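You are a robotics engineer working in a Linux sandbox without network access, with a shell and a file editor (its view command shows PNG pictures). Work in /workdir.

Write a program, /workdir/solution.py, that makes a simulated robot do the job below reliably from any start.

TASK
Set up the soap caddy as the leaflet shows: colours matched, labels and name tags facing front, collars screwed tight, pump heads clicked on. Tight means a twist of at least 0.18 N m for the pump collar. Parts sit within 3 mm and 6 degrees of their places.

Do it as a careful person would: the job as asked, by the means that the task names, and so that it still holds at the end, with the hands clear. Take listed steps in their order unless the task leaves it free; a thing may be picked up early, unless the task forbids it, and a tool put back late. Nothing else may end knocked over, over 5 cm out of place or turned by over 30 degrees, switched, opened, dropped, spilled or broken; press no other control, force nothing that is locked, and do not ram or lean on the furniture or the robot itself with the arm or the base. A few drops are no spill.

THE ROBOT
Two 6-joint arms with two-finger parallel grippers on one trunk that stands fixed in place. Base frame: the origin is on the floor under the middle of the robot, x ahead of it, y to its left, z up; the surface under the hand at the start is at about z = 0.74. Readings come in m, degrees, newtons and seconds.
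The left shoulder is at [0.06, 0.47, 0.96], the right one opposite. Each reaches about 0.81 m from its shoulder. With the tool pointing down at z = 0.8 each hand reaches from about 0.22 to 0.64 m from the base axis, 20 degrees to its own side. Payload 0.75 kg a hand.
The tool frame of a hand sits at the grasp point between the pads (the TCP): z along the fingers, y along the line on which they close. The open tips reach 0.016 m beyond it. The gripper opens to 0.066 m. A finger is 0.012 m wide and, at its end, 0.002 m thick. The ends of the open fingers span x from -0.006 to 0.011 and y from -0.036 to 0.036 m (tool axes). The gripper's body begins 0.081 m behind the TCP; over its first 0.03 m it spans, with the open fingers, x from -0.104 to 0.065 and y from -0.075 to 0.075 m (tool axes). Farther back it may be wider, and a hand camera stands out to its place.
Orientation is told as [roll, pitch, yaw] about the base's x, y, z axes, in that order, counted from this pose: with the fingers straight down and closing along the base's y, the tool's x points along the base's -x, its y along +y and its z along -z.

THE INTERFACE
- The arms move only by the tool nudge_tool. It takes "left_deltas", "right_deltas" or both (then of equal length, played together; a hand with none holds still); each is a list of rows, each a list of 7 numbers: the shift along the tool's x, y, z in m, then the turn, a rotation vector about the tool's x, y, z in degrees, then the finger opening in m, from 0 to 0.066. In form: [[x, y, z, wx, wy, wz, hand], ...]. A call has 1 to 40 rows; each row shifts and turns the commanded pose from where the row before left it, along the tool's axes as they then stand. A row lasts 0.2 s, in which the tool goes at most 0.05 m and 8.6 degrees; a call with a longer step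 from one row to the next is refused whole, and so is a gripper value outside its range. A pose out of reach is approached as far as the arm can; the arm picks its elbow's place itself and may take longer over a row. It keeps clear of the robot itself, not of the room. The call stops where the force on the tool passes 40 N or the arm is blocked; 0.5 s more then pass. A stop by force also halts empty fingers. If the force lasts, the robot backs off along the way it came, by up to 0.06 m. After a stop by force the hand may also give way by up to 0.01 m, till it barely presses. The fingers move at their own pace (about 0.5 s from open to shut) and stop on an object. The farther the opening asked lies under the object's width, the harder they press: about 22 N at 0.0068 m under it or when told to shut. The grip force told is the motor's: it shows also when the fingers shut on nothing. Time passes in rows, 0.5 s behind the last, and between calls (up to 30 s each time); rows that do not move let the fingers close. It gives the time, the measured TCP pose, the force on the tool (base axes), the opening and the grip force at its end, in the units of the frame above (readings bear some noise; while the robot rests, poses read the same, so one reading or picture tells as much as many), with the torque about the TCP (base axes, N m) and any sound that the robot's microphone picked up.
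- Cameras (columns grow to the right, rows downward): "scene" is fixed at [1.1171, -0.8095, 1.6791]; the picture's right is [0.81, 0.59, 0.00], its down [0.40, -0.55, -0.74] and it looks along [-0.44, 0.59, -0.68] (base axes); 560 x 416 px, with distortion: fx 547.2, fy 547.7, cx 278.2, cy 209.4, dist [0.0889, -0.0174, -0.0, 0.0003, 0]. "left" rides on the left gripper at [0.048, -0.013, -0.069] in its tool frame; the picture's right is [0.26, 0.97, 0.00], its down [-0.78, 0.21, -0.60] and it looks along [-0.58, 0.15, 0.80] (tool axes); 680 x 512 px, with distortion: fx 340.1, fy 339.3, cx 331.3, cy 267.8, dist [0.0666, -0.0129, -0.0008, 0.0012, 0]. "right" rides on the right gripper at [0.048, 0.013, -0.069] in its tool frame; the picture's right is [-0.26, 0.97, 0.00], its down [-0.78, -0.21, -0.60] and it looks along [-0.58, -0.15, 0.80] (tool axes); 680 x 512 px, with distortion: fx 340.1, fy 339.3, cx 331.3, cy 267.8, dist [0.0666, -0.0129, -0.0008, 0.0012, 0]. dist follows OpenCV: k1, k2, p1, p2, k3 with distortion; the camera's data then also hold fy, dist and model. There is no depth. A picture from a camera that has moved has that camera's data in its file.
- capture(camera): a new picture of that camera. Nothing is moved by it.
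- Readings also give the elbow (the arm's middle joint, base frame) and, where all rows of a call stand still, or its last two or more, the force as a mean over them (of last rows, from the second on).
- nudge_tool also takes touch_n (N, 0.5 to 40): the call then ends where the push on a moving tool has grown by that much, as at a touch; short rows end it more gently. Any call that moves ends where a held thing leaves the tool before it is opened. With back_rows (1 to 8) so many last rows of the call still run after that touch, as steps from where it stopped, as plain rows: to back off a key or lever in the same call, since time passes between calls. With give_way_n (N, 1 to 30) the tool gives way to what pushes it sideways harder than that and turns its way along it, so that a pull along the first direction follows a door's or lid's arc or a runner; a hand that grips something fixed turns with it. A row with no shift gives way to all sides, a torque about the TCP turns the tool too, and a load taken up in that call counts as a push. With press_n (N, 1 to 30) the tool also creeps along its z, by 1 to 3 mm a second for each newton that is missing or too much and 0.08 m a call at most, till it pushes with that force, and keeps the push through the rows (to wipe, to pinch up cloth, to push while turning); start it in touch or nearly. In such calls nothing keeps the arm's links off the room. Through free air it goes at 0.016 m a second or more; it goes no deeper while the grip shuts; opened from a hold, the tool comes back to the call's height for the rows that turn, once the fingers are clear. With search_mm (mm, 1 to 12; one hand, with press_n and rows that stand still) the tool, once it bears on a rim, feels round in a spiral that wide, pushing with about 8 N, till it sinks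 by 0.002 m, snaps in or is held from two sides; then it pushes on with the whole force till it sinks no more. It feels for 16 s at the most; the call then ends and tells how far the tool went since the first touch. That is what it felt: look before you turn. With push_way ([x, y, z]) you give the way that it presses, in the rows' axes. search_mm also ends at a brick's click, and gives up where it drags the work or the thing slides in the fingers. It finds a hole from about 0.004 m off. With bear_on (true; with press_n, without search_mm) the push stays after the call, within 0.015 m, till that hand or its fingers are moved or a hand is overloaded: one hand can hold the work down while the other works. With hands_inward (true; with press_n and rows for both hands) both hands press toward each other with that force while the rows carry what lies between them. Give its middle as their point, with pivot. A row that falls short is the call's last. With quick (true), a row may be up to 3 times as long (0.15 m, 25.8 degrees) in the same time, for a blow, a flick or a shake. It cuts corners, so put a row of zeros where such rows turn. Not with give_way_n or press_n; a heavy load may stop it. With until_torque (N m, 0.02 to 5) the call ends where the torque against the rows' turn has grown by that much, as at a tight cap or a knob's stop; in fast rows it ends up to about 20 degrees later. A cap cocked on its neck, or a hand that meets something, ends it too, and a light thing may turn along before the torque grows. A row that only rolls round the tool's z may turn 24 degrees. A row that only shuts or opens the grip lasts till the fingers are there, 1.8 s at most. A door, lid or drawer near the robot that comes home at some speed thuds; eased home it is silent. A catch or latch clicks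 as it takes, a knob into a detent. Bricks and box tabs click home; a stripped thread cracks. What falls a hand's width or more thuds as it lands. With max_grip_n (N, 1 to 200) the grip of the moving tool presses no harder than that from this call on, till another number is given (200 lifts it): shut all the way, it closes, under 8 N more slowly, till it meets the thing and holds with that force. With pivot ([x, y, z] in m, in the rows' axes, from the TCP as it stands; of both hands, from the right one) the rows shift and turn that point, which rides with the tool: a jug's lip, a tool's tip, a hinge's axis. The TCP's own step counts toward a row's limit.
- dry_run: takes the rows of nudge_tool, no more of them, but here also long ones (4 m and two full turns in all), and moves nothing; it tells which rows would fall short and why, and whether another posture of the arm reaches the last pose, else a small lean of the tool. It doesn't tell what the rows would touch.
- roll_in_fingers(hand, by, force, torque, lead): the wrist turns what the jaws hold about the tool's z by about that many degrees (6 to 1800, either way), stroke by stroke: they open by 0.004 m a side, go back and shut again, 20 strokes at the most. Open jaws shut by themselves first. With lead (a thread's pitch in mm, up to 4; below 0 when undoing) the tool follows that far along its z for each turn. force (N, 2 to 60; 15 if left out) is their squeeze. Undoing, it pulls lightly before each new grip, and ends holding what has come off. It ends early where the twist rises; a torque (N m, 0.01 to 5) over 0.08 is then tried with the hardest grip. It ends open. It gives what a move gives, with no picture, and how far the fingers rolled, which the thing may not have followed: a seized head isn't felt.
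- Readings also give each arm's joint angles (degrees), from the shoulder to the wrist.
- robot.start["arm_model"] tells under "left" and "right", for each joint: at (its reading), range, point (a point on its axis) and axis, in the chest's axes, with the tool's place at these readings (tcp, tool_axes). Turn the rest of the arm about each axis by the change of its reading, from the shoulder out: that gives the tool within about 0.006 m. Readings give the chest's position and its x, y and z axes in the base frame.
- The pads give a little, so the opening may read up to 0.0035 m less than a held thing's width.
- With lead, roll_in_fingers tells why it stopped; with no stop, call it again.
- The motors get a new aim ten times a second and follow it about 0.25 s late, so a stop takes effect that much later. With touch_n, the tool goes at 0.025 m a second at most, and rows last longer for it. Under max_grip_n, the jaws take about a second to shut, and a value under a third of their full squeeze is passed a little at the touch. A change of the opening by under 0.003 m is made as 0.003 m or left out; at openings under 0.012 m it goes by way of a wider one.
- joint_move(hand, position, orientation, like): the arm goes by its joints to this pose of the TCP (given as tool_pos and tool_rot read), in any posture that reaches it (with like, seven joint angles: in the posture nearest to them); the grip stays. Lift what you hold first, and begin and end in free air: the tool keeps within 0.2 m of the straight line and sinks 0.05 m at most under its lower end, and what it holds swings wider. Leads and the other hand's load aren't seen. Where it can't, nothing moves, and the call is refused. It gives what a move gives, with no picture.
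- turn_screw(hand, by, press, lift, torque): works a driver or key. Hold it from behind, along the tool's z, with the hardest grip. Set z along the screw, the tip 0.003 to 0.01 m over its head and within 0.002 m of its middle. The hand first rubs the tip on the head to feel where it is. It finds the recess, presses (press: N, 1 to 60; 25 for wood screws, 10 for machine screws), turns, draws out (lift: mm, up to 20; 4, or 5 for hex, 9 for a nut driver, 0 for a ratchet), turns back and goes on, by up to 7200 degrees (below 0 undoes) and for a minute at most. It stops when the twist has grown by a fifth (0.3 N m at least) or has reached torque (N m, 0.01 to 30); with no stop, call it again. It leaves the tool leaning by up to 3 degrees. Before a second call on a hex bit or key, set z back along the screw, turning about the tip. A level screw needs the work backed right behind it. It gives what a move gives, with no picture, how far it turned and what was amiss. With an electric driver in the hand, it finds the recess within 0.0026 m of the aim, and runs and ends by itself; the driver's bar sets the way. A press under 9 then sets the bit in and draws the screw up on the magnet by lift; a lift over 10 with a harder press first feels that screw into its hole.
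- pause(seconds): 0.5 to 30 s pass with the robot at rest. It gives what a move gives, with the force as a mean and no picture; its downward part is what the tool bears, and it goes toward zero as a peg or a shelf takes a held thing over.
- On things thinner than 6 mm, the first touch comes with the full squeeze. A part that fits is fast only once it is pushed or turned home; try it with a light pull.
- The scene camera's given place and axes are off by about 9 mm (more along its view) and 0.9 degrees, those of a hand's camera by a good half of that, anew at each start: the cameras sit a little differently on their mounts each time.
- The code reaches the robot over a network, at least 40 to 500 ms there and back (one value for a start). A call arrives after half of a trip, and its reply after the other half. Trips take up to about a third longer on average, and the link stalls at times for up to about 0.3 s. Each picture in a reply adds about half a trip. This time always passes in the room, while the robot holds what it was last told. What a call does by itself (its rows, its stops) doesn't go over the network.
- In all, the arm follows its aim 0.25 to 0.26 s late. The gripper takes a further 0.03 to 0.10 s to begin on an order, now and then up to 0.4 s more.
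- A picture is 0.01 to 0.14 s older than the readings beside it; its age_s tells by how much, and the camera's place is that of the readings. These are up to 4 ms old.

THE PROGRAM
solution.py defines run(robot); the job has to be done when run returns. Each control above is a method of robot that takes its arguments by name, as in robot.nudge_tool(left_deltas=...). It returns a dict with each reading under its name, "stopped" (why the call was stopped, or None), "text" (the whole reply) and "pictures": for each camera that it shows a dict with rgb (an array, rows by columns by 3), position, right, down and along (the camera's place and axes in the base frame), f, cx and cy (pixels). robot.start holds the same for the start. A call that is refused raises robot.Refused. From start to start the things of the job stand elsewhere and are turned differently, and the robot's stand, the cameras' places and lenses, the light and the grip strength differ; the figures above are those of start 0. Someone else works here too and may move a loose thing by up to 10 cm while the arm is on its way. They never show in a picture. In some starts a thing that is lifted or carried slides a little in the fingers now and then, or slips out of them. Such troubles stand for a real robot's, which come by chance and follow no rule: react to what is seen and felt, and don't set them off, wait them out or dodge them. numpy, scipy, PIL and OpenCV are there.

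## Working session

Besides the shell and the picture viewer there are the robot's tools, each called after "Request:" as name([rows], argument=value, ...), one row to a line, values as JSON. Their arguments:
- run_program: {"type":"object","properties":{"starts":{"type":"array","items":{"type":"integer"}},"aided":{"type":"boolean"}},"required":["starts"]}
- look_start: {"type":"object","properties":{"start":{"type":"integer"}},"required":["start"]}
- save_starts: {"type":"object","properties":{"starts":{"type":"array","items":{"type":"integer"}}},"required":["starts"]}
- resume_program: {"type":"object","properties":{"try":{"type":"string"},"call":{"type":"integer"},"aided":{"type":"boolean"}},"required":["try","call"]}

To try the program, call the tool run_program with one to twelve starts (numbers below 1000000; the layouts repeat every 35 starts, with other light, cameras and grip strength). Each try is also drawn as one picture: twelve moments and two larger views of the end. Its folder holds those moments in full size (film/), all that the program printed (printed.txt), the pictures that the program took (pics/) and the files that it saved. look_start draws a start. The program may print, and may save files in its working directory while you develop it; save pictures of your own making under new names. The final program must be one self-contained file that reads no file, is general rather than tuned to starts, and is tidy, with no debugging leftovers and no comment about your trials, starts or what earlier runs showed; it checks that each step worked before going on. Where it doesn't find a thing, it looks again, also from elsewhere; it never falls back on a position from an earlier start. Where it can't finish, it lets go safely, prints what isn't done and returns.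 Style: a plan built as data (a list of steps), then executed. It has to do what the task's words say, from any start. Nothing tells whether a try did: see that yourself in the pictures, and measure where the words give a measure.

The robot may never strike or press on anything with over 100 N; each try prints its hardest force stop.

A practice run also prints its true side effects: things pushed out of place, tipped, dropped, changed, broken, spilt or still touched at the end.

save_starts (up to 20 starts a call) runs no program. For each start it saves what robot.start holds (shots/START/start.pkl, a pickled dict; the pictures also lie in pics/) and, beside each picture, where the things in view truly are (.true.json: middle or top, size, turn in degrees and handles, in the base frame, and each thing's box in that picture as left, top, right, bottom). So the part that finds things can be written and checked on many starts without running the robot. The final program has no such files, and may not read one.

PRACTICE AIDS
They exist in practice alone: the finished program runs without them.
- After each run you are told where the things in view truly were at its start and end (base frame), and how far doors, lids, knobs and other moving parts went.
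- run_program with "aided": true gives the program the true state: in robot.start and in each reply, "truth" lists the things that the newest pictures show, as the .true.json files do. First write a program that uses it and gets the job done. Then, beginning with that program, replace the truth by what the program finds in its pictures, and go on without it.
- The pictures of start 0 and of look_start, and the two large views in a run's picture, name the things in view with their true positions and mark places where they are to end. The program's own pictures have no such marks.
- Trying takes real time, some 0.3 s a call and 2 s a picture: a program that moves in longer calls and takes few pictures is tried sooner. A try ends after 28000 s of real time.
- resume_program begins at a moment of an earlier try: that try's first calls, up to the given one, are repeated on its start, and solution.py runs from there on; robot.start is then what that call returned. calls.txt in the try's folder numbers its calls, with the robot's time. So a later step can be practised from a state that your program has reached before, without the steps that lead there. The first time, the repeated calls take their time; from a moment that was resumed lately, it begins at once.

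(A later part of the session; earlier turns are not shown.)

Request:
run_program(starts=[57,100,63,66,43,103,58,54,40,92,104,82], aided=true)

```text
start 57: the program ran to its end; ended at 1058 s after 501 calls; force stops 0; side effects: none; picture: runs/051_start57/film.png
truly, at the start (base frame, m): square pump bottle middle [0.481, -0.15, 0.803], turned 98.0 degrees; name tag middle [0.576, -0.065, 0.762], turned 90.0 degrees; dip tube pump middle [0.461, 0.358, 0.819], turned 90.0 degrees; lock clip middle [0.658, -0.235, 0.75], turned 90.0 degrees; square pump bottle middle [0.481, -0.065, 0.803], turned 84.0 degrees; name tag middle [0.576, -0.235, 0.762], turned 90.0 degrees; dip tube pump middle [0.461, 0.43, 0.819], turned 90.0 degrees; lock clip middle [0.658, -0.15, 0.75], turned 90.0 degrees; square pump bottle middle [0.481, -0.235, 0.803], turned 94.0 degrees; name tag middle [0.576, -0.15, 0.762], turned 90.0 degrees; dip tube pump middle [0.461, 0.502, 0.819], turned 90.0 degrees; lock clip middle [0.658, -0.065, 0.75], turned 90.0 degrees; pump collar middle [0.558, 0.345, 0.752], turned 90.0 degrees; press-on pump head middle [0.651, 0.348, 0.754], turned 105.0 degrees; pump collar middle [0.558, 0.43, 0.752], turned 90.0 degrees; press-on pump head middle [0.651, 0.428, 0.754], turned 80.0 degrees
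truly, at the end (base frame, m): square pump bottle middle [0.468, 0.034, 0.807], turned 89.0 degrees; name tag middle [0.513, 0.033, 0.778], turned 89.0 degrees; dip tube pump middle [0.468, 0.034, 0.827], turned 151.0 degrees; lock clip middle [0.658, -0.235, 0.75], turned 90.0 degrees; square pump bottle middle [0.47, 0.105, 0.807], turned 88.0 degrees; name tag middle [0.515, 0.105, 0.778], turned 89.0 degrees; dip tube pump middle [0.47, 0.105, 0.827], turned -152.0 degrees; lock clip middle [0.658, -0.15, 0.75], turned 90.0 degrees; square pump bottle middle [0.471, 0.177, 0.807], turned 88.0 degrees; name tag middle [0.517, 0.176, 0.778], turned 89.0 degrees; dip tube pump middle [0.472, 0.178, 0.827], turned -152.0 degrees; lock clip middle [0.658, -0.065, 0.75], turned 90.0 degrees; pump collar middle [0.481, 0.411, 0.752], turned 81.0 degrees; press-on pump head middle [0.648, 0.349, 0.754], turned 105.0 degrees; pump collar middle [0.555, 0.43, 0.752], turned 90.0 degrees; press-on pump head middle [0.648, 0.428, 0.754], turned 80.0 degrees
Could not put a collar on the teal bottle: the collar cannot be brought to its place.
Not done: put a collar on the teal bottle; screw the teal bottle's collar tight; put a collar on the orange bottle; screw the orange bottle's collar tight; put a collar on the purple bottle; screw the purple bottle's collar tight; slide the purple lock clip on; slide the orange lock clip on; slide the teal lock clip on; see that the teal lock clip sits right; click a head onto the teal bottle; see that the orange lock clip sits right; click a head onto the orange bottle; see that the purple lock clip sits right; click a head onto the purple bottle; see that the teal bottle's head faces front; see that the orange bottle's head faces front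; see that the purple bottle's head faces front; take the hands away

start 100: the program ran to its end; ended at 1738 s after 754 calls; force stops 0; side effects: none; picture: runs/051_start100/film.png
truly, at the start (base frame, m): square pump bottle middle [0.471, -0.143, 0.803], turned 97.0 degrees; name tag middle [0.568, -0.06, 0.762], turned 89.0 degrees; dip tube pump middle [0.46, 0.365, 0.819], turned 89.0 degrees; lock clip middle [0.647, -0.232, 0.75], turned 89.0 degrees; square pump bottle middle [0.473, -0.059, 0.803], turned 83.0 degrees; name tag middle [0.565, -0.23, 0.762], turned 89.0 degrees; dip tube pump middle [0.461, 0.437, 0.819], turned 89.0 degrees; lock clip middle [0.648, -0.147, 0.75], turned 89.0 degrees; square pump bottle middle [0.47, -0.228, 0.803], turned 93.0 degrees; name tag middle [0.566, -0.145, 0.762], turned 89.0 degrees; dip tube pump middle [0.462, 0.509, 0.819], turned 89.0 degrees; lock clip middle [0.65, -0.062, 0.75], turned 89.0 degrees; pump collar middle [0.556, 0.35, 0.752], turned 89.0 degrees; press-on pump head middle [0.649, 0.352, 0.754], turned 104.0 degrees; pump collar middle [0.558, 0.435, 0.752], turned 89.0 degrees; press-on pump head middle [0.651, 0.431, 0.754], turned 79.0 degrees
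truly, at the end (base frame, m): square pump bottle middle [0.464, 0.06, 0.807], turned 89.0 degrees; name tag middle [0.509, 0.06, 0.778], turned 91.0 degrees; dip tube pump middle [0.464, 0.06, 0.827], turned 148.0 degrees; lock clip middle [0.647, -0.232, 0.75], turned 89.0 degrees; square pump bottle middle [0.463, 0.132, 0.807], turned 89.0 degrees; name tag middle [0.508, 0.132, 0.778], turned 90.0 degrees; dip tube pump middle [0.463, 0.131, 0.827], turned -153.0 degrees; lock clip middle [0.648, -0.147, 0.75], turned 89.0 degrees; square pump bottle middle [0.462, 0.204, 0.807], turned 90.0 degrees; name tag middle [0.507, 0.204, 0.778], turned 90.0 degrees; dip tube pump middle [0.462, 0.204, 0.827], turned -87.0 degrees; lock clip middle [0.65, -0.062, 0.75], turned 89.0 degrees; pump collar middle [0.464, 0.06, 0.864], turned -13.0 degrees; press-on pump head middle [0.647, 0.351, 0.754], turned 104.0 degrees; pump collar middle [0.463, 0.132, 0.864], turned 78.0 degrees; press-on pump head middle [0.649, 0.43, 0.754], turned 79.0 degrees
Could not slide the purple lock clip on: the purple clip cannot be brought to its place.
Not done: slide the purple lock clip on; slide the orange lock clip on; slide the teal lock clip on; see that the teal lock clip sits right; click a head onto the teal bottle; see that the orange lock clip sits right; click a head onto the orange bottle; see that the purple lock clip sits right; click a head onto the purple bottle; see that the teal bottle's head faces front; see that the orange bottle's head faces front; see that the purple bottle's head faces front; take the hands away

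start 63: the program ran to its end; ended at 1677 s after 819 calls; force stops 0; side effects: sc clip2 is still touched; picture: runs/051_start63/film.png
truly, at the start (base frame, m): square pump bottle middle [0.497, -0.167, 0.803], turned 99.0 degrees; name tag middle [0.59, -0.08, 0.762], turned 91.0 degrees; dip tube pump middle [0.462, 0.34, 0.819], turned 92.0 degrees; lock clip middle [0.676, -0.248, 0.75], turned 91.0 degrees; square pump bottle middle [0.495, -0.082, 0.803], turned 85.0 degrees; name tag middle [0.594, -0.25, 0.762], turned 91.0 degrees; dip tube pump middle [0.46, 0.412, 0.819], turned 92.0 degrees; lock clip middle [0.674, -0.163, 0.75], turned 91.0 degrees; square pump bottle middle [0.499, -0.252, 0.803], turned 96.0 degrees; name tag middle [0.592, -0.165, 0.762], turned 91.0 degrees; dip tube pump middle [0.458, 0.484, 0.819], turned 92.0 degrees; lock clip middle [0.672, -0.078, 0.75], turned 91.0 degrees; pump collar middle [0.559, 0.329, 0.752], turned 92.0 degrees; press-on pump head middle [0.652, 0.335, 0.754], turned 107.0 degrees; pump collar middle [0.557, 0.414, 0.752], turned 92.0 degrees; press-on pump head middle [0.65, 0.415, 0.754], turned 82.0 degrees
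truly, at the end (base frame, m): square pump bottle middle [0.484, 0.009, 0.807], turned 92.0 degrees; name tag middle [0.529, 0.012, 0.778], turned 94.0 degrees; dip tube pump middle [0.484, 0.008, 0.827], turned 158.0 degrees; lock clip middle [0.676, -0.248, 0.75], turned 92.0 degrees; square pump bottle middle [0.479, 0.081, 0.807], turned 94.0 degrees; name tag middle [0.524, 0.083, 0.778], turned 94.0 degrees; dip tube pump middle [0.479, 0.081, 0.827], turned 180.0 degrees; lock clip middle [0.674, -0.163, 0.75], turned 91.0 degrees; square pump bottle middle [0.475, 0.152, 0.807], turned 93.0 degrees; name tag middle [0.519, 0.155, 0.778], turned 94.0 degrees; dip tube pump middle [0.475, 0.152, 0.827], turned -83.0 degrees; lock clip middle [0.51, 0.084, 0.903], turned 95.0 degrees; pump collar middle [0.484, 0.009, 0.864], turned -41.0 degrees; press-on pump head middle [0.652, 0.335, 0.754], turned 106.0 degrees; pump collar middle [0.479, 0.081, 0.864], turned 24.0 degrees; press-on pump head middle [0.651, 0.414, 0.754], turned 81.0 degrees
Could not slide the purple lock clip on: not found: orange bottle.
Not done: slide the purple lock clip on; slide the orange lock clip on; slide the teal lock clip on; see that the teal lock clip sits right; click a head onto the teal bottle; see that the orange lock clip sits right; click a head onto the orange bottle; see that the purple lock clip sits right; click a head onto the purple bottle; see that the teal bottle's head faces front; see that the orange bottle's head faces front; see that the purple bottle's head faces front; take the hands away

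start 66: the program ran to its end; ended at 2103 s after 1029 calls; force stops 0; side effects: none; picture: runs/051_start66/film.png
truly, at the start (base frame, m): square pump bottle middle [0.541, -0.264, 0.803], turned 100.0 degrees; name tag middle [0.633, -0.176, 0.762], turned 92.0 degrees; dip tube pump middle [0.502, 0.243, 0.819], turned 92.0 degrees; lock clip middle [0.721, -0.343, 0.75], turned 92.0 degrees; square pump bottle middle [0.538, -0.179, 0.803], turned 86.0 degrees; name tag middle [0.639, -0.346, 0.762], turned 92.0 degrees; dip tube pump middle [0.5, 0.315, 0.819], turned 92.0 degrees; lock clip middle [0.718, -0.258, 0.75], turned 92.0 degrees; square pump bottle middle [0.544, -0.349, 0.803], turned 96.0 degrees; name tag middle [0.636, -0.261, 0.762], turned 92.0 degrees; dip tube pump middle [0.498, 0.387, 0.819], turned 92.0 degrees; lock clip middle [0.715, -0.174, 0.75], turned 92.0 degrees; pump collar middle [0.6, 0.233, 0.752], turned 92.0 degrees; press-on pump head middle [0.693, 0.24, 0.754], turned 107.0 degrees; pump collar middle [0.602, 0.338, 0.752], turned -97.0 degrees; press-on pump head middle [0.69, 0.319, 0.754], turned 82.0 degrees
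truly, at the end (base frame, m): square pump bottle middle [0.522, -0.044, 0.807], turned 92.0 degrees; name tag middle [0.568, -0.042, 0.778], turned 93.0 degrees; lock clip middle [0.53, -0.043, 0.878], turned 94.0 degrees; square pump bottle middle [0.519, 0.028, 0.807], turned 92.0 degrees; name tag middle [0.565, 0.03, 0.778], turned 93.0 degrees; dip tube pump middle [0.52, 0.028, 0.827], turned 160.0 degrees; lock clip middle [0.527, 0.029, 0.878], turned 92.0 degrees; square pump bottle middle [0.517, 0.1, 0.807], turned 92.0 degrees; name tag middle [0.561, 0.102, 0.778], turned 92.0 degrees; lock clip middle [0.524, 0.1, 0.878], turned 93.0 degrees; pump collar middle [0.522, -0.044, 0.864], turned -41.0 degrees; press-on pump head middle [0.536, -0.043, 0.896], turned 90.0 degrees; pump collar middle [0.519, 0.028, 0.864], turned 132.0 degrees; press-on pump head middle [0.533, 0.028, 0.896], turned 92.0 degrees; pump collar middle [0.517, 0.1, 0.864], turned 139.0 degrees; press-on pump head middle [0.53, 0.101, 0.896], turned 93.0 degrees

start 43: the program ran to its end; ended at 1575 s after 810 calls; force stops 0; side effects: none; picture: runs/051_start43/film.png
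truly, at the start (base frame, m): square pump bottle middle [0.531, -0.251, 0.803], turned 98.0 degrees; name tag middle [0.626, -0.165, 0.762], turned 90.0 degrees; dip tube pump middle [0.505, 0.257, 0.819], turned 90.0 degrees; lock clip middle [0.709, -0.334, 0.75], turned 90.0 degrees; square pump bottle middle [0.531, -0.166, 0.803], turned 84.0 degrees; name tag middle [0.627, -0.335, 0.762], turned 90.0 degrees; dip tube pump middle [0.505, 0.329, 0.819], turned 90.0 degrees; lock clip middle [0.709, -0.249, 0.75], turned 90.0 degrees; square pump bottle middle [0.532, -0.336, 0.803], turned 94.0 degrees; name tag middle [0.627, -0.25, 0.762], turned 90.0 degrees; dip tube pump middle [0.504, 0.401, 0.819], turned 90.0 degrees; lock clip middle [0.708, -0.164, 0.75], turned 90.0 degrees; pump collar middle [0.603, 0.245, 0.752], turned 90.0 degrees; press-on pump head middle [0.696, 0.249, 0.754], turned 105.0 degrees; pump collar middle [0.62, 0.35, 0.752], turned 63.0 degrees; press-on pump head middle [0.695, 0.328, 0.754], turned 80.0 degrees
truly, at the end (base frame, m): square pump bottle middle [0.519, -0.033, 0.807], turned 91.0 degrees; name tag middle [0.564, -0.032, 0.778], turned 91.0 degrees; dip tube pump middle [0.519, -0.033, 0.827], turned 157.0 degrees; lock clip middle [0.709, -0.335, 0.75], turned 90.0 degrees; square pump bottle middle [0.518, 0.039, 0.807], turned 90.0 degrees; name tag middle [0.563, 0.04, 0.778], turned 92.0 degrees; dip tube pump middle [0.517, 0.039, 0.827], turned 153.0 degrees; lock clip middle [0.708, -0.25, 0.75], turned 90.0 degrees; square pump bottle middle [0.516, 0.111, 0.807], turned 90.0 degrees; name tag middle [0.561, 0.111, 0.778], turned 91.0 degrees; dip tube pump middle [0.516, 0.111, 0.827], turned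 -66.0 degrees; lock clip middle [0.578, -0.267, 0.75], turned 92.0 degrees; pump collar middle [0.519, -0.033, 0.864], turned -43.0 degrees; press-on pump head middle [0.695, 0.249, 0.754], turned 105.0 degrees; pump collar middle [0.518, 0.039, 0.864], turned -98.0 degrees; press-on pump head middle [0.695, 0.328, 0.754], turned 80.0 degrees
Could not slide the purple lock clip on: the purple clip cannot be brought to its place.
Not done: slide the purple lock clip on; slide the orange lock clip on; slide the teal lock clip on; see that the teal lock clip sits right; click a head onto the teal bottle; see that the orange lock clip sits right; click a head onto the orange bottle; see that the purple lock clip sits right; click a head onto the purple bottle; see that the teal bottle's head faces front; see that the orange bottle's head faces front; see that the purple bottle's head faces front; take the hands away

start 103: the program ran to its end; ended at 1798 s after 871 calls; force stops 0; side effects: none; picture: runs/051_start103/film.png
truly, at the start (base frame, m): square pump bottle middle [0.53, -0.255, 0.803], turned 98.0 degrees; name tag middle [0.625, -0.17, 0.762], turned 90.0 degrees; dip tube pump middle [0.508, 0.253, 0.819], turned 90.0 degrees; lock clip middle [0.707, -0.34, 0.75], turned 90.0 degrees; square pump bottle middle [0.53, -0.17, 0.803], turned 84.0 degrees; name tag middle [0.625, -0.34, 0.762], turned 90.0 degrees; dip tube pump middle [0.508, 0.325, 0.819], turned 90.0 degrees; lock clip middle [0.707, -0.255, 0.75], turned 90.0 degrees; square pump bottle middle [0.53, -0.34, 0.803], turned 94.0 degrees; name tag middle [0.625, -0.255, 0.762], turned 90.0 degrees; dip tube pump middle [0.508, 0.397, 0.819], turned 90.0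 degrees; lock clip middle [0.707, -0.17, 0.75], turned 90.0 degrees; pump collar middle [0.605, 0.24, 0.752], turned 90.0 degrees; press-on pump head middle [0.698, 0.243, 0.754], turned 105.0 degrees; pump collar middle [0.605, 0.325, 0.752], turned 90.0 degrees; press-on pump head middle [0.698, 0.323, 0.754], turned 80.0 degrees
truly, at the end (base frame, m): square pump bottle middle [0.519, -0.033, 0.807], turned 91.0 degrees; name tag middle [0.564, -0.033, 0.778], turned 91.0 degrees; dip tube pump middle [0.518, -0.034, 0.827], turned 147.0 degrees; lock clip middle [0.706, -0.34, 0.75], turned 90.0 degrees; square pump bottle middle [0.518, 0.038, 0.807], turned 90.0 degrees; name tag middle [0.563, 0.039, 0.778], turned 90.0 degrees; dip tube pump middle [0.518, 0.038, 0.827], turned 146.0 degrees; lock clip middle [0.706, -0.255, 0.75], turned 90.0 degrees; square pump bottle middle [0.517, 0.11, 0.807], turned 90.0 degrees; name tag middle [0.562, 0.111, 0.778], turned 91.0 degrees; dip tube pump middle [0.517, 0.11, 0.827], turned -31.0 degrees; lock clip middle [0.65, -0.148, 0.75], turned 163.0 degrees; pump collar middle [0.519, -0.033, 0.864], turned -43.0 degrees; press-on pump head middle [0.699, 0.243, 0.754], turned 105.0 degrees; pump collar middle [0.518, 0.038, 0.864], turned -40.0 degrees; press-on pump head middle [0.699, 0.322, 0.754], turned 80.0 degrees
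Could not slide the purple lock clip on: the purple clip cannot be brought to its place.
Not done: slide the purple lock clip on; slide the orange lock clip on; slide the teal lock clip on; see that the teal lock clip sits right; click a head onto the teal bottle; see that the orange lock clip sits right; click a head onto the orange bottle; see that the purple lock clip sits right; click a head onto the purple bottle; see that the teal bottle's head faces front; see that the orange bottle's head faces front; see that the purple bottle's head faces front; take the hands away

start 58: the program ran to its end; ended at 1523 s after 783 calls; force stops 0; side effects: none; picture: runs/051_start58/film.png
truly, at the start (base frame, m): square pump bottle middle [0.48, -0.362, 0.803], turned 98.0 degrees; name tag middle [0.575, -0.278, 0.762], turned 90.0 degrees; dip tube pump middle [0.459, 0.146, 0.819], turned 90.0 degrees; lock clip middle [0.657, -0.448, 0.75], turned 90.0 degrees; square pump bottle middle [0.48, -0.277, 0.803], turned 84.0 degrees; name tag middle [0.575, -0.448, 0.762], turned 90.0 degrees; dip tube pump middle [0.459, 0.218, 0.819], turned 90.0 degrees; lock clip middle [0.657, -0.363, 0.75], turned 90.0 degrees; square pump bottle middle [0.48, -0.447, 0.803], turned 94.0 degrees; name tag middle [0.575, -0.363, 0.762], turned 90.0 degrees; dip tube pump middle [0.459, 0.29, 0.819], turned 90.0 degrees; lock clip middle [0.657, -0.278, 0.75], turned 90.0 degrees; pump collar middle [0.556, 0.133, 0.752], turned 90.0 degrees; press-on pump head middle [0.649, 0.136, 0.754], turned 105.0 degrees; pump collar middle [0.556, 0.218, 0.752], turned 90.0 degrees; press-on pump head middle [0.65, 0.215, 0.754], turned 80.0 degrees
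truly, at the end (base frame, m): square pump bottle middle [0.47, -0.13, 0.807], turned 86.0 degrees; name tag middle [0.516, -0.132, 0.778], turned 88.0 degrees; dip tube pump middle [0.47, -0.13, 0.827], turned 106.0 degrees; lock clip middle [0.477, -0.13, 0.878], turned 88.0 degrees; square pump bottle middle [0.473, -0.058, 0.807], turned 87.0 degrees; name tag middle [0.518, -0.06, 0.778], turned 88.0 degrees; dip tube pump middle [0.473, -0.059, 0.827], turned -3.0 degrees; lock clip middle [0.48, -0.059, 0.878], turned 89.0 degrees; square pump bottle middle [0.476, 0.014, 0.807], turned 88.0 degrees; name tag middle [0.521, 0.011, 0.778], turned 88.0 degrees; dip tube pump middle [0.476, 0.013, 0.827], turned -31.0 degrees; lock clip middle [0.483, 0.013, 0.878], turned 88.0 degrees; pump collar middle [0.47, -0.13, 0.864], turned -104.0 degrees; press-on pump head middle [0.649, 0.136, 0.754], turned 105.0 degrees; pump collar middle [0.473, -0.058, 0.864], turned -46.0 degrees; press-on pump head middle [0.646, 0.215, 0.754], turned 77.0 degrees
Could not click a head onto the teal bottle: the head cannot be brought to its place.
Not done: click a head onto the teal bottle; see that the orange lock clip sits right; click a head onto the orange bottle; see that the purple lock clip sits right; click a head onto the purple bottle; see that the teal bottle's head faces front; see that the orange bottle's head faces front; see that the purple bottle's head faces front; take the hands away

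start 54: the program ran to its end; ended at 1951 s after 1076 calls; force stops 0; side effects: none; picture: runs/051_start54/film.png
truly, at the start (base frame, m): square pump bottle middle [0.526, -0.247, 0.803], turned 98.0 degrees; name tag middle [0.621, -0.162, 0.762], turned 90.0 degrees; dip tube pump middle [0.504, 0.261, 0.819], turned 90.0 degrees; lock clip middle [0.703, -0.332, 0.75], turned 90.0 degrees; square pump bottle middle [0.526, -0.162, 0.803], turned 84.0 degrees; name tag middle [0.621, -0.332, 0.762], turned 90.0 degrees; dip tube pump middle [0.504, 0.333, 0.819], turned 90.0 degrees; lock clip middle [0.703, -0.247, 0.75], turned 90.0 degrees; square pump bottle middle [0.526, -0.332, 0.803], turned 94.0 degrees; name tag middle [0.621, -0.247, 0.762], turned 90.0 degrees; dip tube pump middle [0.504, 0.405, 0.819], turned 90.0 degrees; lock clip middle [0.703, -0.162, 0.75], turned 90.0 degrees; pump collar middle [0.601, 0.248, 0.752], turned 90.0 degrees; press-on pump head middle [0.694, 0.251, 0.754], turned 105.0 degrees; pump collar middle [0.615, 0.324, 0.752], turned -75.0 degrees; press-on pump head middle [0.694, 0.33, 0.754], turned 80.0 degrees
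truly, at the end (base frame, m): square pump bottle middle [0.517, -0.067, 0.807], turned 91.0 degrees; name tag middle [0.562, -0.066, 0.778], turned 91.0 degrees; dip tube pump middle [0.518, -0.068, 0.827], turned -29.0 degrees; lock clip middle [0.527, -0.066, 0.878], turned 105.0 degrees; square pump bottle middle [0.515, 0.004, 0.807], turned 91.0 degrees; name tag middle [0.56, 0.006, 0.778], turned 92.0 degrees; dip tube pump middle [0.515, 0.004, 0.827], turned -2.0 degrees; lock clip middle [0.523, 0.005, 0.878], turned 91.0 degrees; square pump bottle middle [0.514, 0.077, 0.807], turned 91.0 degrees; name tag middle [0.559, 0.078, 0.778], turned 91.0 degrees; dip tube pump middle [0.514, 0.077, 0.827], turned -32.0 degrees; lock clip middle [0.521, 0.077, 0.878], turned 90.0 degrees; pump collar middle [0.517, -0.067, 0.864], turned -41.0 degrees; press-on pump head middle [0.531, -0.068, 0.901], turned 91.0 degrees; pump collar middle [0.515, 0.004, 0.864], turned 124.0 degrees; press-on pump head middle [0.693, 0.33, 0.754], turned 80.0 degrees
Could not click a head onto the teal bottle: the head does not click on.
Not done: click a head onto the teal bottle; see that the orange lock clip sits right; click a head onto the orange bottle; see that the purple lock clip sits right; click a head onto the purple bottle; see that the teal bottle's head faces front; see that the orange bottle's head faces front; see that the purple bottle's head faces front; take the hands away

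start 40: the program ran to its end; ended at 1786 s after 836 calls; force stops 0; side effects: none; picture: runs/051_start40/film.png
truly, at the start (base frame, m): square pump bottle middle [0.434, -0.351, 0.803], turned 99.0 degrees; name tag middle [0.528, -0.265, 0.762], turned 91.0 degrees; dip tube pump middle [0.405, 0.156, 0.819], turned 91.0 degrees; lock clip middle [0.612, -0.434, 0.75], turned 91.0 degrees; square pump bottle middle [0.433, -0.266, 0.803], turned 85.0 degrees; name tag middle [0.53, -0.435, 0.762], turned 91.0 degrees; dip tube pump middle [0.404, 0.228, 0.819], turned 91.0 degrees; lock clip middle [0.611, -0.349, 0.75], turned 91.0 degrees; square pump bottle middle [0.435, -0.436, 0.803], turned 95.0 degrees; name tag middle [0.529, -0.35, 0.762], turned 91.0 degrees; dip tube pump middle [0.404, 0.3, 0.819], turned 91.0 degrees; lock clip middle [0.61, -0.264, 0.75], turned 91.0 degrees; pump collar middle [0.503, 0.144, 0.752], turned 91.0 degrees; press-on pump head middle [0.596, 0.149, 0.754], turned 106.0 degrees; pump collar middle [0.501, 0.229, 0.752], turned 91.0 degrees; press-on pump head middle [0.595, 0.228, 0.754], turned 81.0 degrees
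truly, at the end (base frame, m): square pump bottle middle [0.412, -0.129, 0.807], turned 88.0 degrees; name tag middle [0.457, -0.131, 0.778], turned 88.0 degrees; lock clip middle [0.42, -0.129, 0.878], turned 90.0 degrees; square pump bottle middle [0.415, -0.058, 0.807], turned 87.0 degrees; name tag middle [0.46, -0.06, 0.778], turned 88.0 degrees; dip tube pump middle [0.414, -0.058, 0.827], turned 113.0 degrees; lock clip middle [0.421, -0.058, 0.878], turned 88.0 degrees; square pump bottle middle [0.418, 0.015, 0.807], turned 88.0 degrees; name tag middle [0.462, 0.012, 0.778], turned 88.0 degrees; dip tube pump middle [0.418, 0.015, 0.827], turned -32.0 degrees; lock clip middle [0.425, 0.014, 0.878], turned 86.0 degrees; pump collar middle [0.412, -0.129, 0.864], turned -43.0 degrees; press-on pump head middle [0.425, -0.13, 0.896], turned 87.0 degrees; pump collar middle [0.415, -0.058, 0.864], turned -15.0 degrees; press-on pump head middle [0.559, 0.031, 0.75], turned 31.0 degrees; pump collar middle [0.418, 0.015, 0.864], turned 75.0 degrees
Could not click a head onto the orange bottle: the orange bottle is not where it was.
Not done: click a head onto the orange bottle; see that the purple lock clip sits right; click a head onto the purple bottle; see that the teal bottle's head faces front; see that the orange bottle's head faces front; see that the purple bottle's head faces front; take the hands away

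start 92: the program ran to its end; ended at 1682 s after 819 calls; force stops 0; side effects: none; picture: runs/051_start92/film.png
truly, at the start (base frame, m): square pump bottle middle [0.481, -0.15, 0.803], turned 98.0 degrees; name tag middle [0.576, -0.065, 0.762], turned 90.0 degrees; dip tube pump middle [0.461, 0.358, 0.819], turned 90.0 degrees; lock clip middle [0.658, -0.235, 0.75], turned 90.0 degrees; square pump bottle middle [0.481, -0.065, 0.803], turned 84.0 degrees; name tag middle [0.576, -0.235, 0.762], turned 90.0 degrees; dip tube pump middle [0.461, 0.43, 0.819], turned 90.0 degrees; lock clip middle [0.658, -0.15, 0.75], turned 90.0 degrees; square pump bottle middle [0.481, -0.235, 0.803], turned 94.0 degrees; name tag middle [0.576, -0.15, 0.762], turned 90.0 degrees; dip tube pump middle [0.461, 0.502, 0.819], turned 90.0 degrees; lock clip middle [0.658, -0.065, 0.75], turned 90.0 degrees; pump collar middle [0.558, 0.345, 0.752], turned 90.0 degrees; press-on pump head middle [0.651, 0.348, 0.754], turned 105.0 degrees; pump collar middle [0.558, 0.43, 0.752], turned 90.0 degrees; press-on pump head middle [0.651, 0.427, 0.754], turned 80.0 degrees
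truly, at the end (base frame, m): square pump bottle middle [0.472, 0.036, 0.807], turned 91.0 degrees; name tag middle [0.517, 0.037, 0.778], turned 91.0 degrees; dip tube pump middle [0.471, 0.036, 0.827], turned 151.0 degrees; lock clip middle [0.658, -0.235, 0.75], turned 90.0 degrees; square pump bottle middle [0.471, 0.108, 0.807], turned 90.0 degrees; name tag middle [0.516, 0.109, 0.778], turned 91.0 degrees; dip tube pump middle [0.471, 0.108, 0.827], turned -151.0 degrees; lock clip middle [0.656, -0.05, 0.75], turned 77.0 degrees; square pump bottle middle [0.47, 0.18, 0.807], turned 90.0 degrees; name tag middle [0.515, 0.18, 0.778], turned 91.0 degrees; dip tube pump middle [0.47, 0.18, 0.827], turned -90.0 degrees; lock clip middle [0.478, 0.179, 0.878], turned 90.0 degrees; pump collar middle [0.472, 0.036, 0.864], turned -39.0 degrees; press-on pump head middle [0.653, 0.348, 0.754], turned 105.0 degrees; pump collar middle [0.471, 0.108, 0.864], turned 77.0 degrees; press-on pump head middle [0.653, 0.427, 0.754], turned 80.0 degrees
Could not slide the orange lock clip on: the orange clip cannot be brought to its place.
Not done: slide the orange lock clip on; slide the teal lock clip on; see that the teal lock clip sits right; click a head onto the teal bottle; see that the orange lock clip sits right; click a head onto the orange bottle; see that the purple lock clip sits right; click a head onto the purple bottle; see that the teal bottle's head faces front; see that the orange bottle's head faces front; see that the purple bottle's head faces front; take the hands away

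start 104: the program ran to its end; ended at 1869 s after 886 calls; force stops 0; side effects: none; picture: runs/051_start104/film.png
truly, at the start (base frame, m): square pump bottle middle [0.53, -0.255, 0.803], turned 98.0 degrees; name tag middle [0.625, -0.17, 0.762], turned 90.0 degrees; dip tube pump middle [0.508, 0.253, 0.819], turned 90.0 degrees; lock clip middle [0.707, -0.34, 0.75], turned 90.0 degrees; square pump bottle middle [0.53, -0.17, 0.803], turned 84.0 degrees; name tag middle [0.625, -0.34, 0.762], turned 90.0 degrees; dip tube pump middle [0.508, 0.325, 0.819], turned 90.0 degrees; lock clip middle [0.707, -0.255, 0.75], turned 90.0 degrees; square pump bottle middle [0.53, -0.34, 0.803], turned 94.0 degrees; name tag middle [0.625, -0.255, 0.762], turned 90.0 degrees; dip tube pump middle [0.508, 0.397, 0.819], turned 90.0 degrees; lock clip middle [0.707, -0.17, 0.75], turned 90.0 degrees; pump collar middle [0.605, 0.24, 0.752], turned 90.0 degrees; press-on pump head middle [0.698, 0.244, 0.754], turned 105.0 degrees; pump collar middle [0.605, 0.325, 0.752], turned 90.0 degrees; press-on pump head middle [0.698, 0.323, 0.754], turned 80.0 degrees
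truly, at the end (base frame, m): square pump bottle middle [0.52, -0.074, 0.807], turned 90.0 degrees; name tag middle [0.565, -0.072, 0.778], turned 91.0 degrees; dip tube pump middle [0.52, -0.073, 0.827], turned -14.0 degrees; lock clip middle [0.708, -0.34, 0.75], turned 90.0 degrees; square pump bottle middle [0.519, -0.001, 0.807], turned 90.0 degrees; name tag middle [0.564, 0.0, 0.778], turned 91.0 degrees; dip tube pump middle [0.519, -0.002, 0.827], turned 2.0 degrees; lock clip middle [0.708, -0.255, 0.75], turned 90.0 degrees; square pump bottle middle [0.518, 0.07, 0.807], turned 90.0 degrees; name tag middle [0.562, 0.071, 0.778], turned 90.0 degrees; dip tube pump middle [0.518, 0.07, 0.827], turned -35.0 degrees; lock clip middle [0.708, -0.17, 0.75], turned 90.0 degrees; pump collar middle [0.52, -0.074, 0.864], turned -39.0 degrees; press-on pump head middle [0.696, 0.243, 0.754], turned 105.0 degrees; pump collar middle [0.519, -0.001, 0.864], turned -41.0 degrees; press-on pump head middle [0.697, 0.322, 0.754], turned 79.0 degrees
Could not slide the purple lock clip on: the purple clip cannot be brought to its place.
Not done: slide the purple lock clip on; slide the orange lock clip on; slide the teal lock clip on; see that the teal lock clip sits right; click a head onto the teal bottle; see that the orange lock clip sits right; click a head onto the orange bottle; see that the purple lock clip sits right; click a head onto the purple bottle; see that the teal bottle's head faces front; see that the orange bottle's head faces front; see that the purple bottle's head faces front; take the hands away

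start 82: the program ran to its end; ended at 1868 s after 868 calls; force stops 0; side effects: none; picture: runs/051_start82/film.png
truly, at the start (base frame, m): square pump bottle middle [0.466, -0.345, 0.803], turned 96.0 degrees; name tag middle [0.564, -0.263, 0.762], turned 88.0 degrees; dip tube pump middle [0.459, 0.163, 0.819], turned 88.0 degrees; lock clip middle [0.641, -0.435, 0.75], turned 88.0 degrees; square pump bottle middle [0.469, -0.26, 0.803], turned 82.0 degrees; name tag middle [0.559, -0.433, 0.762], turned 88.0 degrees; dip tube pump middle [0.461, 0.235, 0.819], turned 88.0 degrees; lock clip middle [0.643, -0.35, 0.75], turned 88.0 degrees; square pump bottle middle [0.464, -0.43, 0.803], turned 92.0 degrees; name tag middle [0.561, -0.348, 0.762], turned 88.0 degrees; dip tube pump middle [0.463, 0.307, 0.819], turned 88.0 degrees; lock clip middle [0.646, -0.265, 0.75], turned 88.0 degrees; pump collar middle [0.555, 0.147, 0.752], turned 88.0 degrees; press-on pump head middle [0.649, 0.148, 0.754], turned 103.0 degrees; pump collar middle [0.558, 0.232, 0.752], turned 88.0 degrees; press-on pump head middle [0.651, 0.227, 0.754], turned 78.0 degrees
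truly, at the end (base frame, m): square pump bottle middle [0.463, -0.087, 0.807], turned 88.0 degrees; name tag middle [0.508, -0.089, 0.778], turned 88.0 degrees; lock clip middle [0.47, -0.087, 0.878], turned 92.0 degrees; square pump bottle middle [0.465, -0.016, 0.807], turned 88.0 degrees; name tag middle [0.51, -0.017, 0.778], turned 88.0 degrees; lock clip middle [0.472, -0.017, 0.878], turned 87.0 degrees; square pump bottle middle [0.467, 0.057, 0.807], turned 88.0 degrees; name tag middle [0.512, 0.055, 0.778], turned 89.0 degrees; dip tube pump middle [0.467, 0.056, 0.827], turned -33.0 degrees; lock clip middle [0.474, 0.056, 0.878], turned 86.0 degrees; pump collar middle [0.463, -0.088, 0.864], turned -42.0 degrees; press-on pump head middle [0.476, -0.088, 0.896], turned 88.0 degrees; pump collar middle [0.465, -0.016, 0.864], turned -43.0 degrees; press-on pump head middle [0.478, -0.017, 0.896], turned 86.0 degrees; pump collar middle [0.467, 0.057, 0.864], turned 45.0 degrees; press-on pump head middle [0.481, 0.055, 0.896], turned 87.0 degrees
```

```bash
cd /workdir; ls; ls runs | tail -20; wc -l dev/*.py; cat tmp/sm.sh; cat tmp/lg.sh
```

```text
__pycache__
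build.sh
dev
dev_bak1
dev_bak2
dev_bak3
exp
mk.sh
old
pics
runs
shots
solution.py
start0
tmp
050_start45
050_start54
050_start57
050_start58
050_start63
050_start66
050_start87
051_start100
051_start103
051_start104
051_start40
051_start43
051_start54
051_start57
051_start58
051_start63
051_start66
051_start82
051_start92
999_off
   179 dev/a_geo.py
   144 dev/b_pic.py
   231 dev/c_belief.py
   168 dev/d_kin.py
    75 dev/e_parts.py
   238 dev/f_arm.py
   116 dev/g_room.py
   141 dev/h_cell.py
   171 dev/i_find.py
   221 dev/j_holds.py
   387 dev/k_hands.py
   265 dev/m_job.py
    11 dev/w_run.py
   117 dev/x_dbg.py
  2464 total
#!/bin/bash
# sm.sh RUN : summary
grep -aE "^(STEP|==|TROUBLE|FAILED|DONE)|seated|tightened|review|   drag|      ! " /workdir/runs/$1/log.txt | sed -E 's/ in its place at the//; s/ station//; s/\[ +/[/g; s/  +/ /g' | cut -c1-${2:-170}
#!/bin/bash
# lg.sh RUN 'from regex' 'to regex' [width] [max lines]
awk -v a="$2" -v b="$3" '!on&&$0~a{on=1;print;next} on{print; if($0~b) exit}' /workdir/runs/$1/log.txt | grep -av "   hit\|^SAVED" | sed -E 's/\[ +/[/g; s/  +/ /g; s/truth-belief/tb/' | cut -c1-${4:-170} | head -${5:-60}
```

```bash
cd /workdir; cat dev/m_job.py
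```

```text
# ---------------------------------------------------------------------- the job

ROUND_PARTS = ("pump", "collar")
CADDY_SPOTS = [upright(x, y, 0) for x, ys in ((-43, (-37, -18, 0, 18, 37)), (-15, (-30, 0, 30)), (15, (0,))) for y in ys]
DEAR, UNDOABLE = 10.0, 100.0
ALLOWED_SHIFT, ALLOWED_TURN = 2.0, 3.5


class Job(Hands):
    """Where each part belongs, and getting it there."""

    def places(self, kind, colour):
        """The sites at which a part of a kind is in its place at the station of a colour."""
        fit = FITS[kind]
        base, = self.all(fit.base, None if fit.base == "caddy" else colour)
        station = pose((0, PITCH * (COLOURS.index(colour) - 1) * (base is self.caddy), 0))
        return [Site(base, station @ upright(*fit.seat, yaw), (fit.entry + 12) * fit.way)
                for yaw in (range(0, 360, 30) if kind in ROUND_PARTS else [0])]

    def occupant(self, kind, colour):
        place = self.places(kind, colour)[0]
        return next((thing for thing in self.all(kind) if thing.parent is place.base and not thing.lost
                     and size(thing.local[:3, 3] - place.seat[:3, 3]) < 16), None)

    def part_for(self, kind, colour):
        """The part for a station: the one of its colour, or one that is there, in a hand or still loose."""
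        held = [arm.held for arm in self.arms.values() if arm.held and arm.held.kind == kind]
        loose = sorted((thing for thing in self.all(kind) if thing.parent is None), key=lambda thing: thing.frame[1, 3])
        return next(filter(None, [*self.all(kind, colour), self.occupant(kind, colour), *held, *loose]))

    def rests(self, thing, room):
        """Where a thing can be put down on its way: in the empty places of its kind, or on free ground."""
        sites = [site for colour in COLOURS if thing.kind in ("tag", "bottle", "pump", "clip")
                 and not self.occupant(thing.kind, colour) for site in self.places(thing.kind, colour)]
        return sites + ([] if thing.kind in ("tag", "pump") else self.free_ground(thing, room))

    def free_ground(self, thing, room):
        middle = self.stand.frame[1, 3]
        return free_spots(room, thing.kind, self.spots(range(-80, 181, 20), middle + np.arange(-200, 201, 20)))

    def first_leg(self, thing, goals):
        """How best to begin bringing a thing to a goal. A tag may go from hand to hand, another part be fetched nearer."""
        arms, room = self.arms.values(), self.room(without=[thing])
        source = Site(None, thing.frame, FITS[thing.kind].lift * UP)

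        def plan(start, ends):
            return plan_carry(arms, room, HOLDS[thing.kind], start, ends, lambda: self.rests(thing, room))

        legs = [plan(source, goals)]
        if thing.kind == "tag":
            legs.append(plan_passes(*[easiest(arms, room, "tag", site) for site in (source, goals[0])]))
        elif thing.kind != "pump" and legs[0].cost > DEAR:
            handy = free_spots(room, thing.kind, self.spots((0, 20, 40), np.sign(thing.frame[1, 3]) * np.arange(250, 341, 30)))
            if handy:
                nearer = plan(source, [site for site in handy if site.frame[0, 0] > 0.99])
                legs.append(nearer._replace(cost=nearer.cost + RELAY_COST + plan(nearer.site, goals).cost))
        return min(legs, key=lambda leg: leg.cost)

    def leg_in_hand(self, arm, goals):
        """The best way on for a thing that is in a hand already: to a goal, else to a rest."""
        thing, room = arm.held, self.room()
        hold = arm.hold._replace(tool=inverse(thing.local))
        leg = min(best_legs([(arm, [hold], 0)], room, goals), key=lambda leg: leg.cost)
        if leg.arm is None and thing.kind == "tag":
            return plan_passes(Leg(arm, hold, None, 0), easiest(self.arms.values(), room, "tag", goals[0]))
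        return leg if leg.arm else min(best_legs([(arm, [hold], 0)], room, self.rests(thing, room)) + [leg],
                                       key=lambda leg: leg.cost)

    def deposit(self, arm, site):
        """Leave the held thing at a site."""
        thing = arm.held
        thing.next_site = site
        if site.base is None:
            return self.set_down(arm, site)
        self.insert(arm, site.base, site.seat)
        rests_higher = thing.kind in ("collar", "head") and not thing.is_fast
        height = max(self.way_out(thing, site.base, site.seat), 0) if rests_higher else 0
        self.leave_in(arm, site.base, raised(site.seat, height))

    def bring(self, thing, goals):
        """Bring a thing to one of the goals, by way of rests or of the other hand if need be."""
        for _ in range(5):
            holder = next((arm for arm in self.arms.values() if arm.held is thing), None)
            leg = self.leg_in_hand(holder, goals) if holder else self.first_leg(thing, goals)
            if leg.arm is None:
                break
            arm = leg.arm
            print('==', thing, desc(leg, thing), leg.site.frame[:3, 3], 'passes', len(leg.passes))
            if not holder:
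                self.take(arm, thing, leg.hold)
            for hold in leg.passes:
                self.hand_over(arm, hold)
                arm = arm.other
            self.deposit(arm, leg.site)
            if any(leg.site is goal for goal in goals):
                return
        raise Trouble(f"the {thing} cannot be brought to its place")

    def rehearse(self, carries, spot, later):
        """What it would cost to do carries with the caddy at a spot; what can wait counts for a tenth."""
        kept, total = self.belief.keep(), 0.0
        self.caddy.local = spot
        for carry_now, weight in [*zip(carries, itertools.repeat(1.0)), *zip(later, itertools.repeat(0.1))]:
            thing, goals = self.part_for(*carry_now), self.places(*carry_now)
            total += weight * min(self.first_leg(thing, goals).cost, UNDOABLE)
            thing.put(goals[0].base, goals[0].seat, spread(0, 0))
        self.belief.restore(kept)
        return total

    def find_parts(self):
        """Find every part; the tags' holders are under the tags."""
        for arm in self.arms.values():
            arm.relax()
        self.find_lost()
        for holder, tag in zip(self.all("holder"), self.all("tag")):
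            holder.local, holder.lost = tag.frame.copy(), False

    def clear_way(self, colour):
        """If a bottle keeps the hands from a tag, stand that bottle behind the tray."""
        tag, = self.all("tag", colour)
        bottle = min(self.all("bottle"), key=lambda bottle: size((bottle.frame - tag.frame)[:2, 3]))
        source = Site(None, tag.frame, FITS["tag"].lift * UP)
        hindered, free = [easiest(self.arms.values(), self.room(without=gone), "tag", source).cost
                          for gone in ([tag], [tag, bottle])]
        if hindered > free + 0.7 or any(arm.held is bottle for arm in self.arms.values()):
            sites = free_spots(self.room(without=[bottle]), "bottle", self.spots([-170], range(-400, -279, 30)))
            self.bring(bottle, [site for site in sites if site.frame[0, 0] > 0.99])

    def arrange_caddy(self, carries, later=()):
        """Draw the caddy to where the arms can best do the carries, unless it stands well enough."""
        costs = [self.rehearse(carries, spot, later) for spot in CADDY_SPOTS]
        target = CADDY_SPOTS[np.argmin(costs)]
        print('   spots', np.array(costs))
        for _ in range(7):
            miss, cost = step_between(self.caddy.frame, target), self.rehearse(carries, self.caddy.frame, later)
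            print('   caddy miss', mm(miss), round(cost, 1))
            if size(miss[:2]) + 100 * abs(miss[5]) < 4 or (abs(np.degrees(miss[5])) < 3 and cost < 1.15 * min(costs) + 2):
                return
            self.drag(target)
        raise Trouble("the caddy does not come to where it is needed")

    def put(self, kind, colour):
        """Put a part in its place at the station of a colour."""
        thing, goals = self.part_for(kind, colour), self.places(kind, colour)
        if thing is self.occupant(kind, colour):
            return
        if kind == "tag" and not thing.parent and self.first_leg(thing, goals).arm is None:
            self.arrange_caddy([(kind, colour)])
        self.bring(thing, goals)

    def fasten(self, kind, colour):
        """Screw a collar tight or click a head on, unless that is done."""
        self.put(kind, colour)
        thing = self.occupant(kind, colour)
        if not thing.is_fast:
            self.tighten(thing) if kind == "collar" else self.click(thing)

    def check(self, kind, colour):
        """Look afresh at a part that sits loosely: put it back if it has gone, and straighten it if it has shifted."""
        self.fasten(kind, colour) if kind == "head" else self.put(kind, colour)
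        thing, place = self.occupant(kind, colour), self.places(kind, colour)[0]
        thing.loosen(SEATED_DOUBTS[kind])
        self.locate(thing)
        miss = step_between(place.frame, thing.frame)
        print('   check', thing, mm(miss), err(self, thing), yaws(self, None))
        if size(miss[:3]) > ALLOWED_SHIFT or abs(np.degrees(miss[5])) > ALLOWED_TURN:
            if thing is self.occupant(kind, colour):
                self.straighten(thing, place)
            raise Trouble(f"the {thing} does not sit as it should")

    def note_drop(self, thing):
        """A thing has slipped out: it is likely to be where it came from or was going, or else straight below."""
        x, y = thing.frame[:2, 3]
        sites = [site for site in (thing.last_site, thing.next_site) if site and size(site.frame[:2, 3] - (x, y)) < 15]
        base, seat, _ = sites[0] if sites else (None, upright(x, y, self.ground(x, y), yaw_of(thing.frame)), None)
        thing.put(base, seat, spread(3, (1, 1, 5)))
        thing.missed = DOUBTFUL

    def recover(self):
        """After trouble: note what has dropped, open empty fingers and draw the hands back."""
        for arm in self.arms.values():
            if arm.held and arm.width < 0.4 * arm.hold.width:
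                self.note_drop(arm.held)
                arm.held = None
            if arm.held:
                arm.held.put(arm.tool, inverse(arm.hold.tool), sliding(3, 3) + spread(0.3, 1))
            arm.relax()
            if not arm.held and not arm.opening and arm.width > 1:
                arm.grip(min(arm.width + 16, OPEN))
            arm.back_out()

    def attempt(self, step):
        """Do a step, with further tries after trouble. Returns None, or what went wrong in the end."""
        trouble = None
        for thing in self.things:
            thing.is_faint = False
        for _ in range(5):
            try:
                if trouble:
                    self.recover()
                if step.action not in (Job.find_parts, Job.withdraw):
                    self.review()
                return step.action(self, *step.arguments)
            except (Trouble, self.robot.Refused) as error:
                trouble = str(error)
                print('TROUBLE', step.text, ':', trouble, self.robot.calls)
            except NotFound as error:
                return str(error)
            except (ArithmeticError, LookupError, TypeError, ValueError, AttributeError) as error:
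                trouble = repr(error)
                print('TROUBLE CRASH', step.text, traceback.format_exc())
        return trouble

    def withdraw(self):
        """Put what is still held back where it was taken, or else on free ground; then take the hands away."""
        self.recover()
        for arm in self.arms.values():
            if arm.held:
                thing, room = arm.held, self.room()
                choice = [(arm, [arm.hold._replace(tool=inverse(thing.local))], 0)]
                back, *others = best_legs(choice, room, [thing.last_site, *self.free_ground(thing, room)])
                self.set_down(arm, min([back] if back.arm else others, key=lambda leg: leg.cost).site)
        for arm in self.arms.values():
            self.park(arm)

    def work(self, plan):
        """Go through the steps. After one that fails the hands let go, and stop if the rest depends on it."""
        for number, step in enumerate(plan):
            trouble = self.attempt(step)
            if trouble:
                say(f"Could not {step.text}: {trouble}.")
                if self.attempt(PLAN[-1]) or step.action in (Job.find_parts, Job.put, Job.fasten):
                    say("Not done:", "; ".join(later.text for later in plan[number:]))
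                    return


Step = namedtuple("Step", "text action arguments")
CARRIES = {kind: [(kind, colour) for colour in COLOURS[::way]]
           for kind, way in (("tag", -1), ("bottle", -1), ("pump", 1), ("collar", 1), ("clip", -1), ("head", 1))}
AFTER_TAGS = [each for kind in CARRIES if kind != "tag" for each in CARRIES[kind]]


def steps_for(kind, *actions):
    """For each station in turn, a step for each of the texts, actions and kinds of parts."""
    return [Step(text.format(colour), action, (*(other or [kind]), colour))
            for _, colour in CARRIES[kind] for text, action, *other in actions]


PLAN = [
    Step("find the parts", Job.find_parts, ()),
    *[Step(f"clear the way to the {colour} tag", Job.clear_way, (colour,)) for colour in COLOURS],
    Step("draw the caddy within reach for the tags", Job.arrange_caddy, (CARRIES["tag"], AFTER_TAGS)),
    *steps_for("tag", ("put the {} name tag into its slot", Job.put)),
    Step("draw the caddy within reach for the rest", Job.arrange_caddy, (AFTER_TAGS,)),
    *steps_for("bottle", ("stand the {} bottle in its pocket", Job.put)),
    *steps_for("pump", ("put a pump into the {} bottle", Job.put)),
    *steps_for("collar", ("put a collar on the {} bottle", Job.put), ("screw the {} bottle's collar tight", Job.fasten)),
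    *steps_for("clip", ("slide the {} lock clip on", Job.put)),
    *steps_for("head", ("see that the {} lock clip sits right", Job.check, "clip"),
               ("click a head onto the {} bottle", Job.fasten)),
    *steps_for("head", ("see that the {} bottle's head faces front", Job.check)),
    Step("take the hands away", Job.withdraw, ()),
]
```

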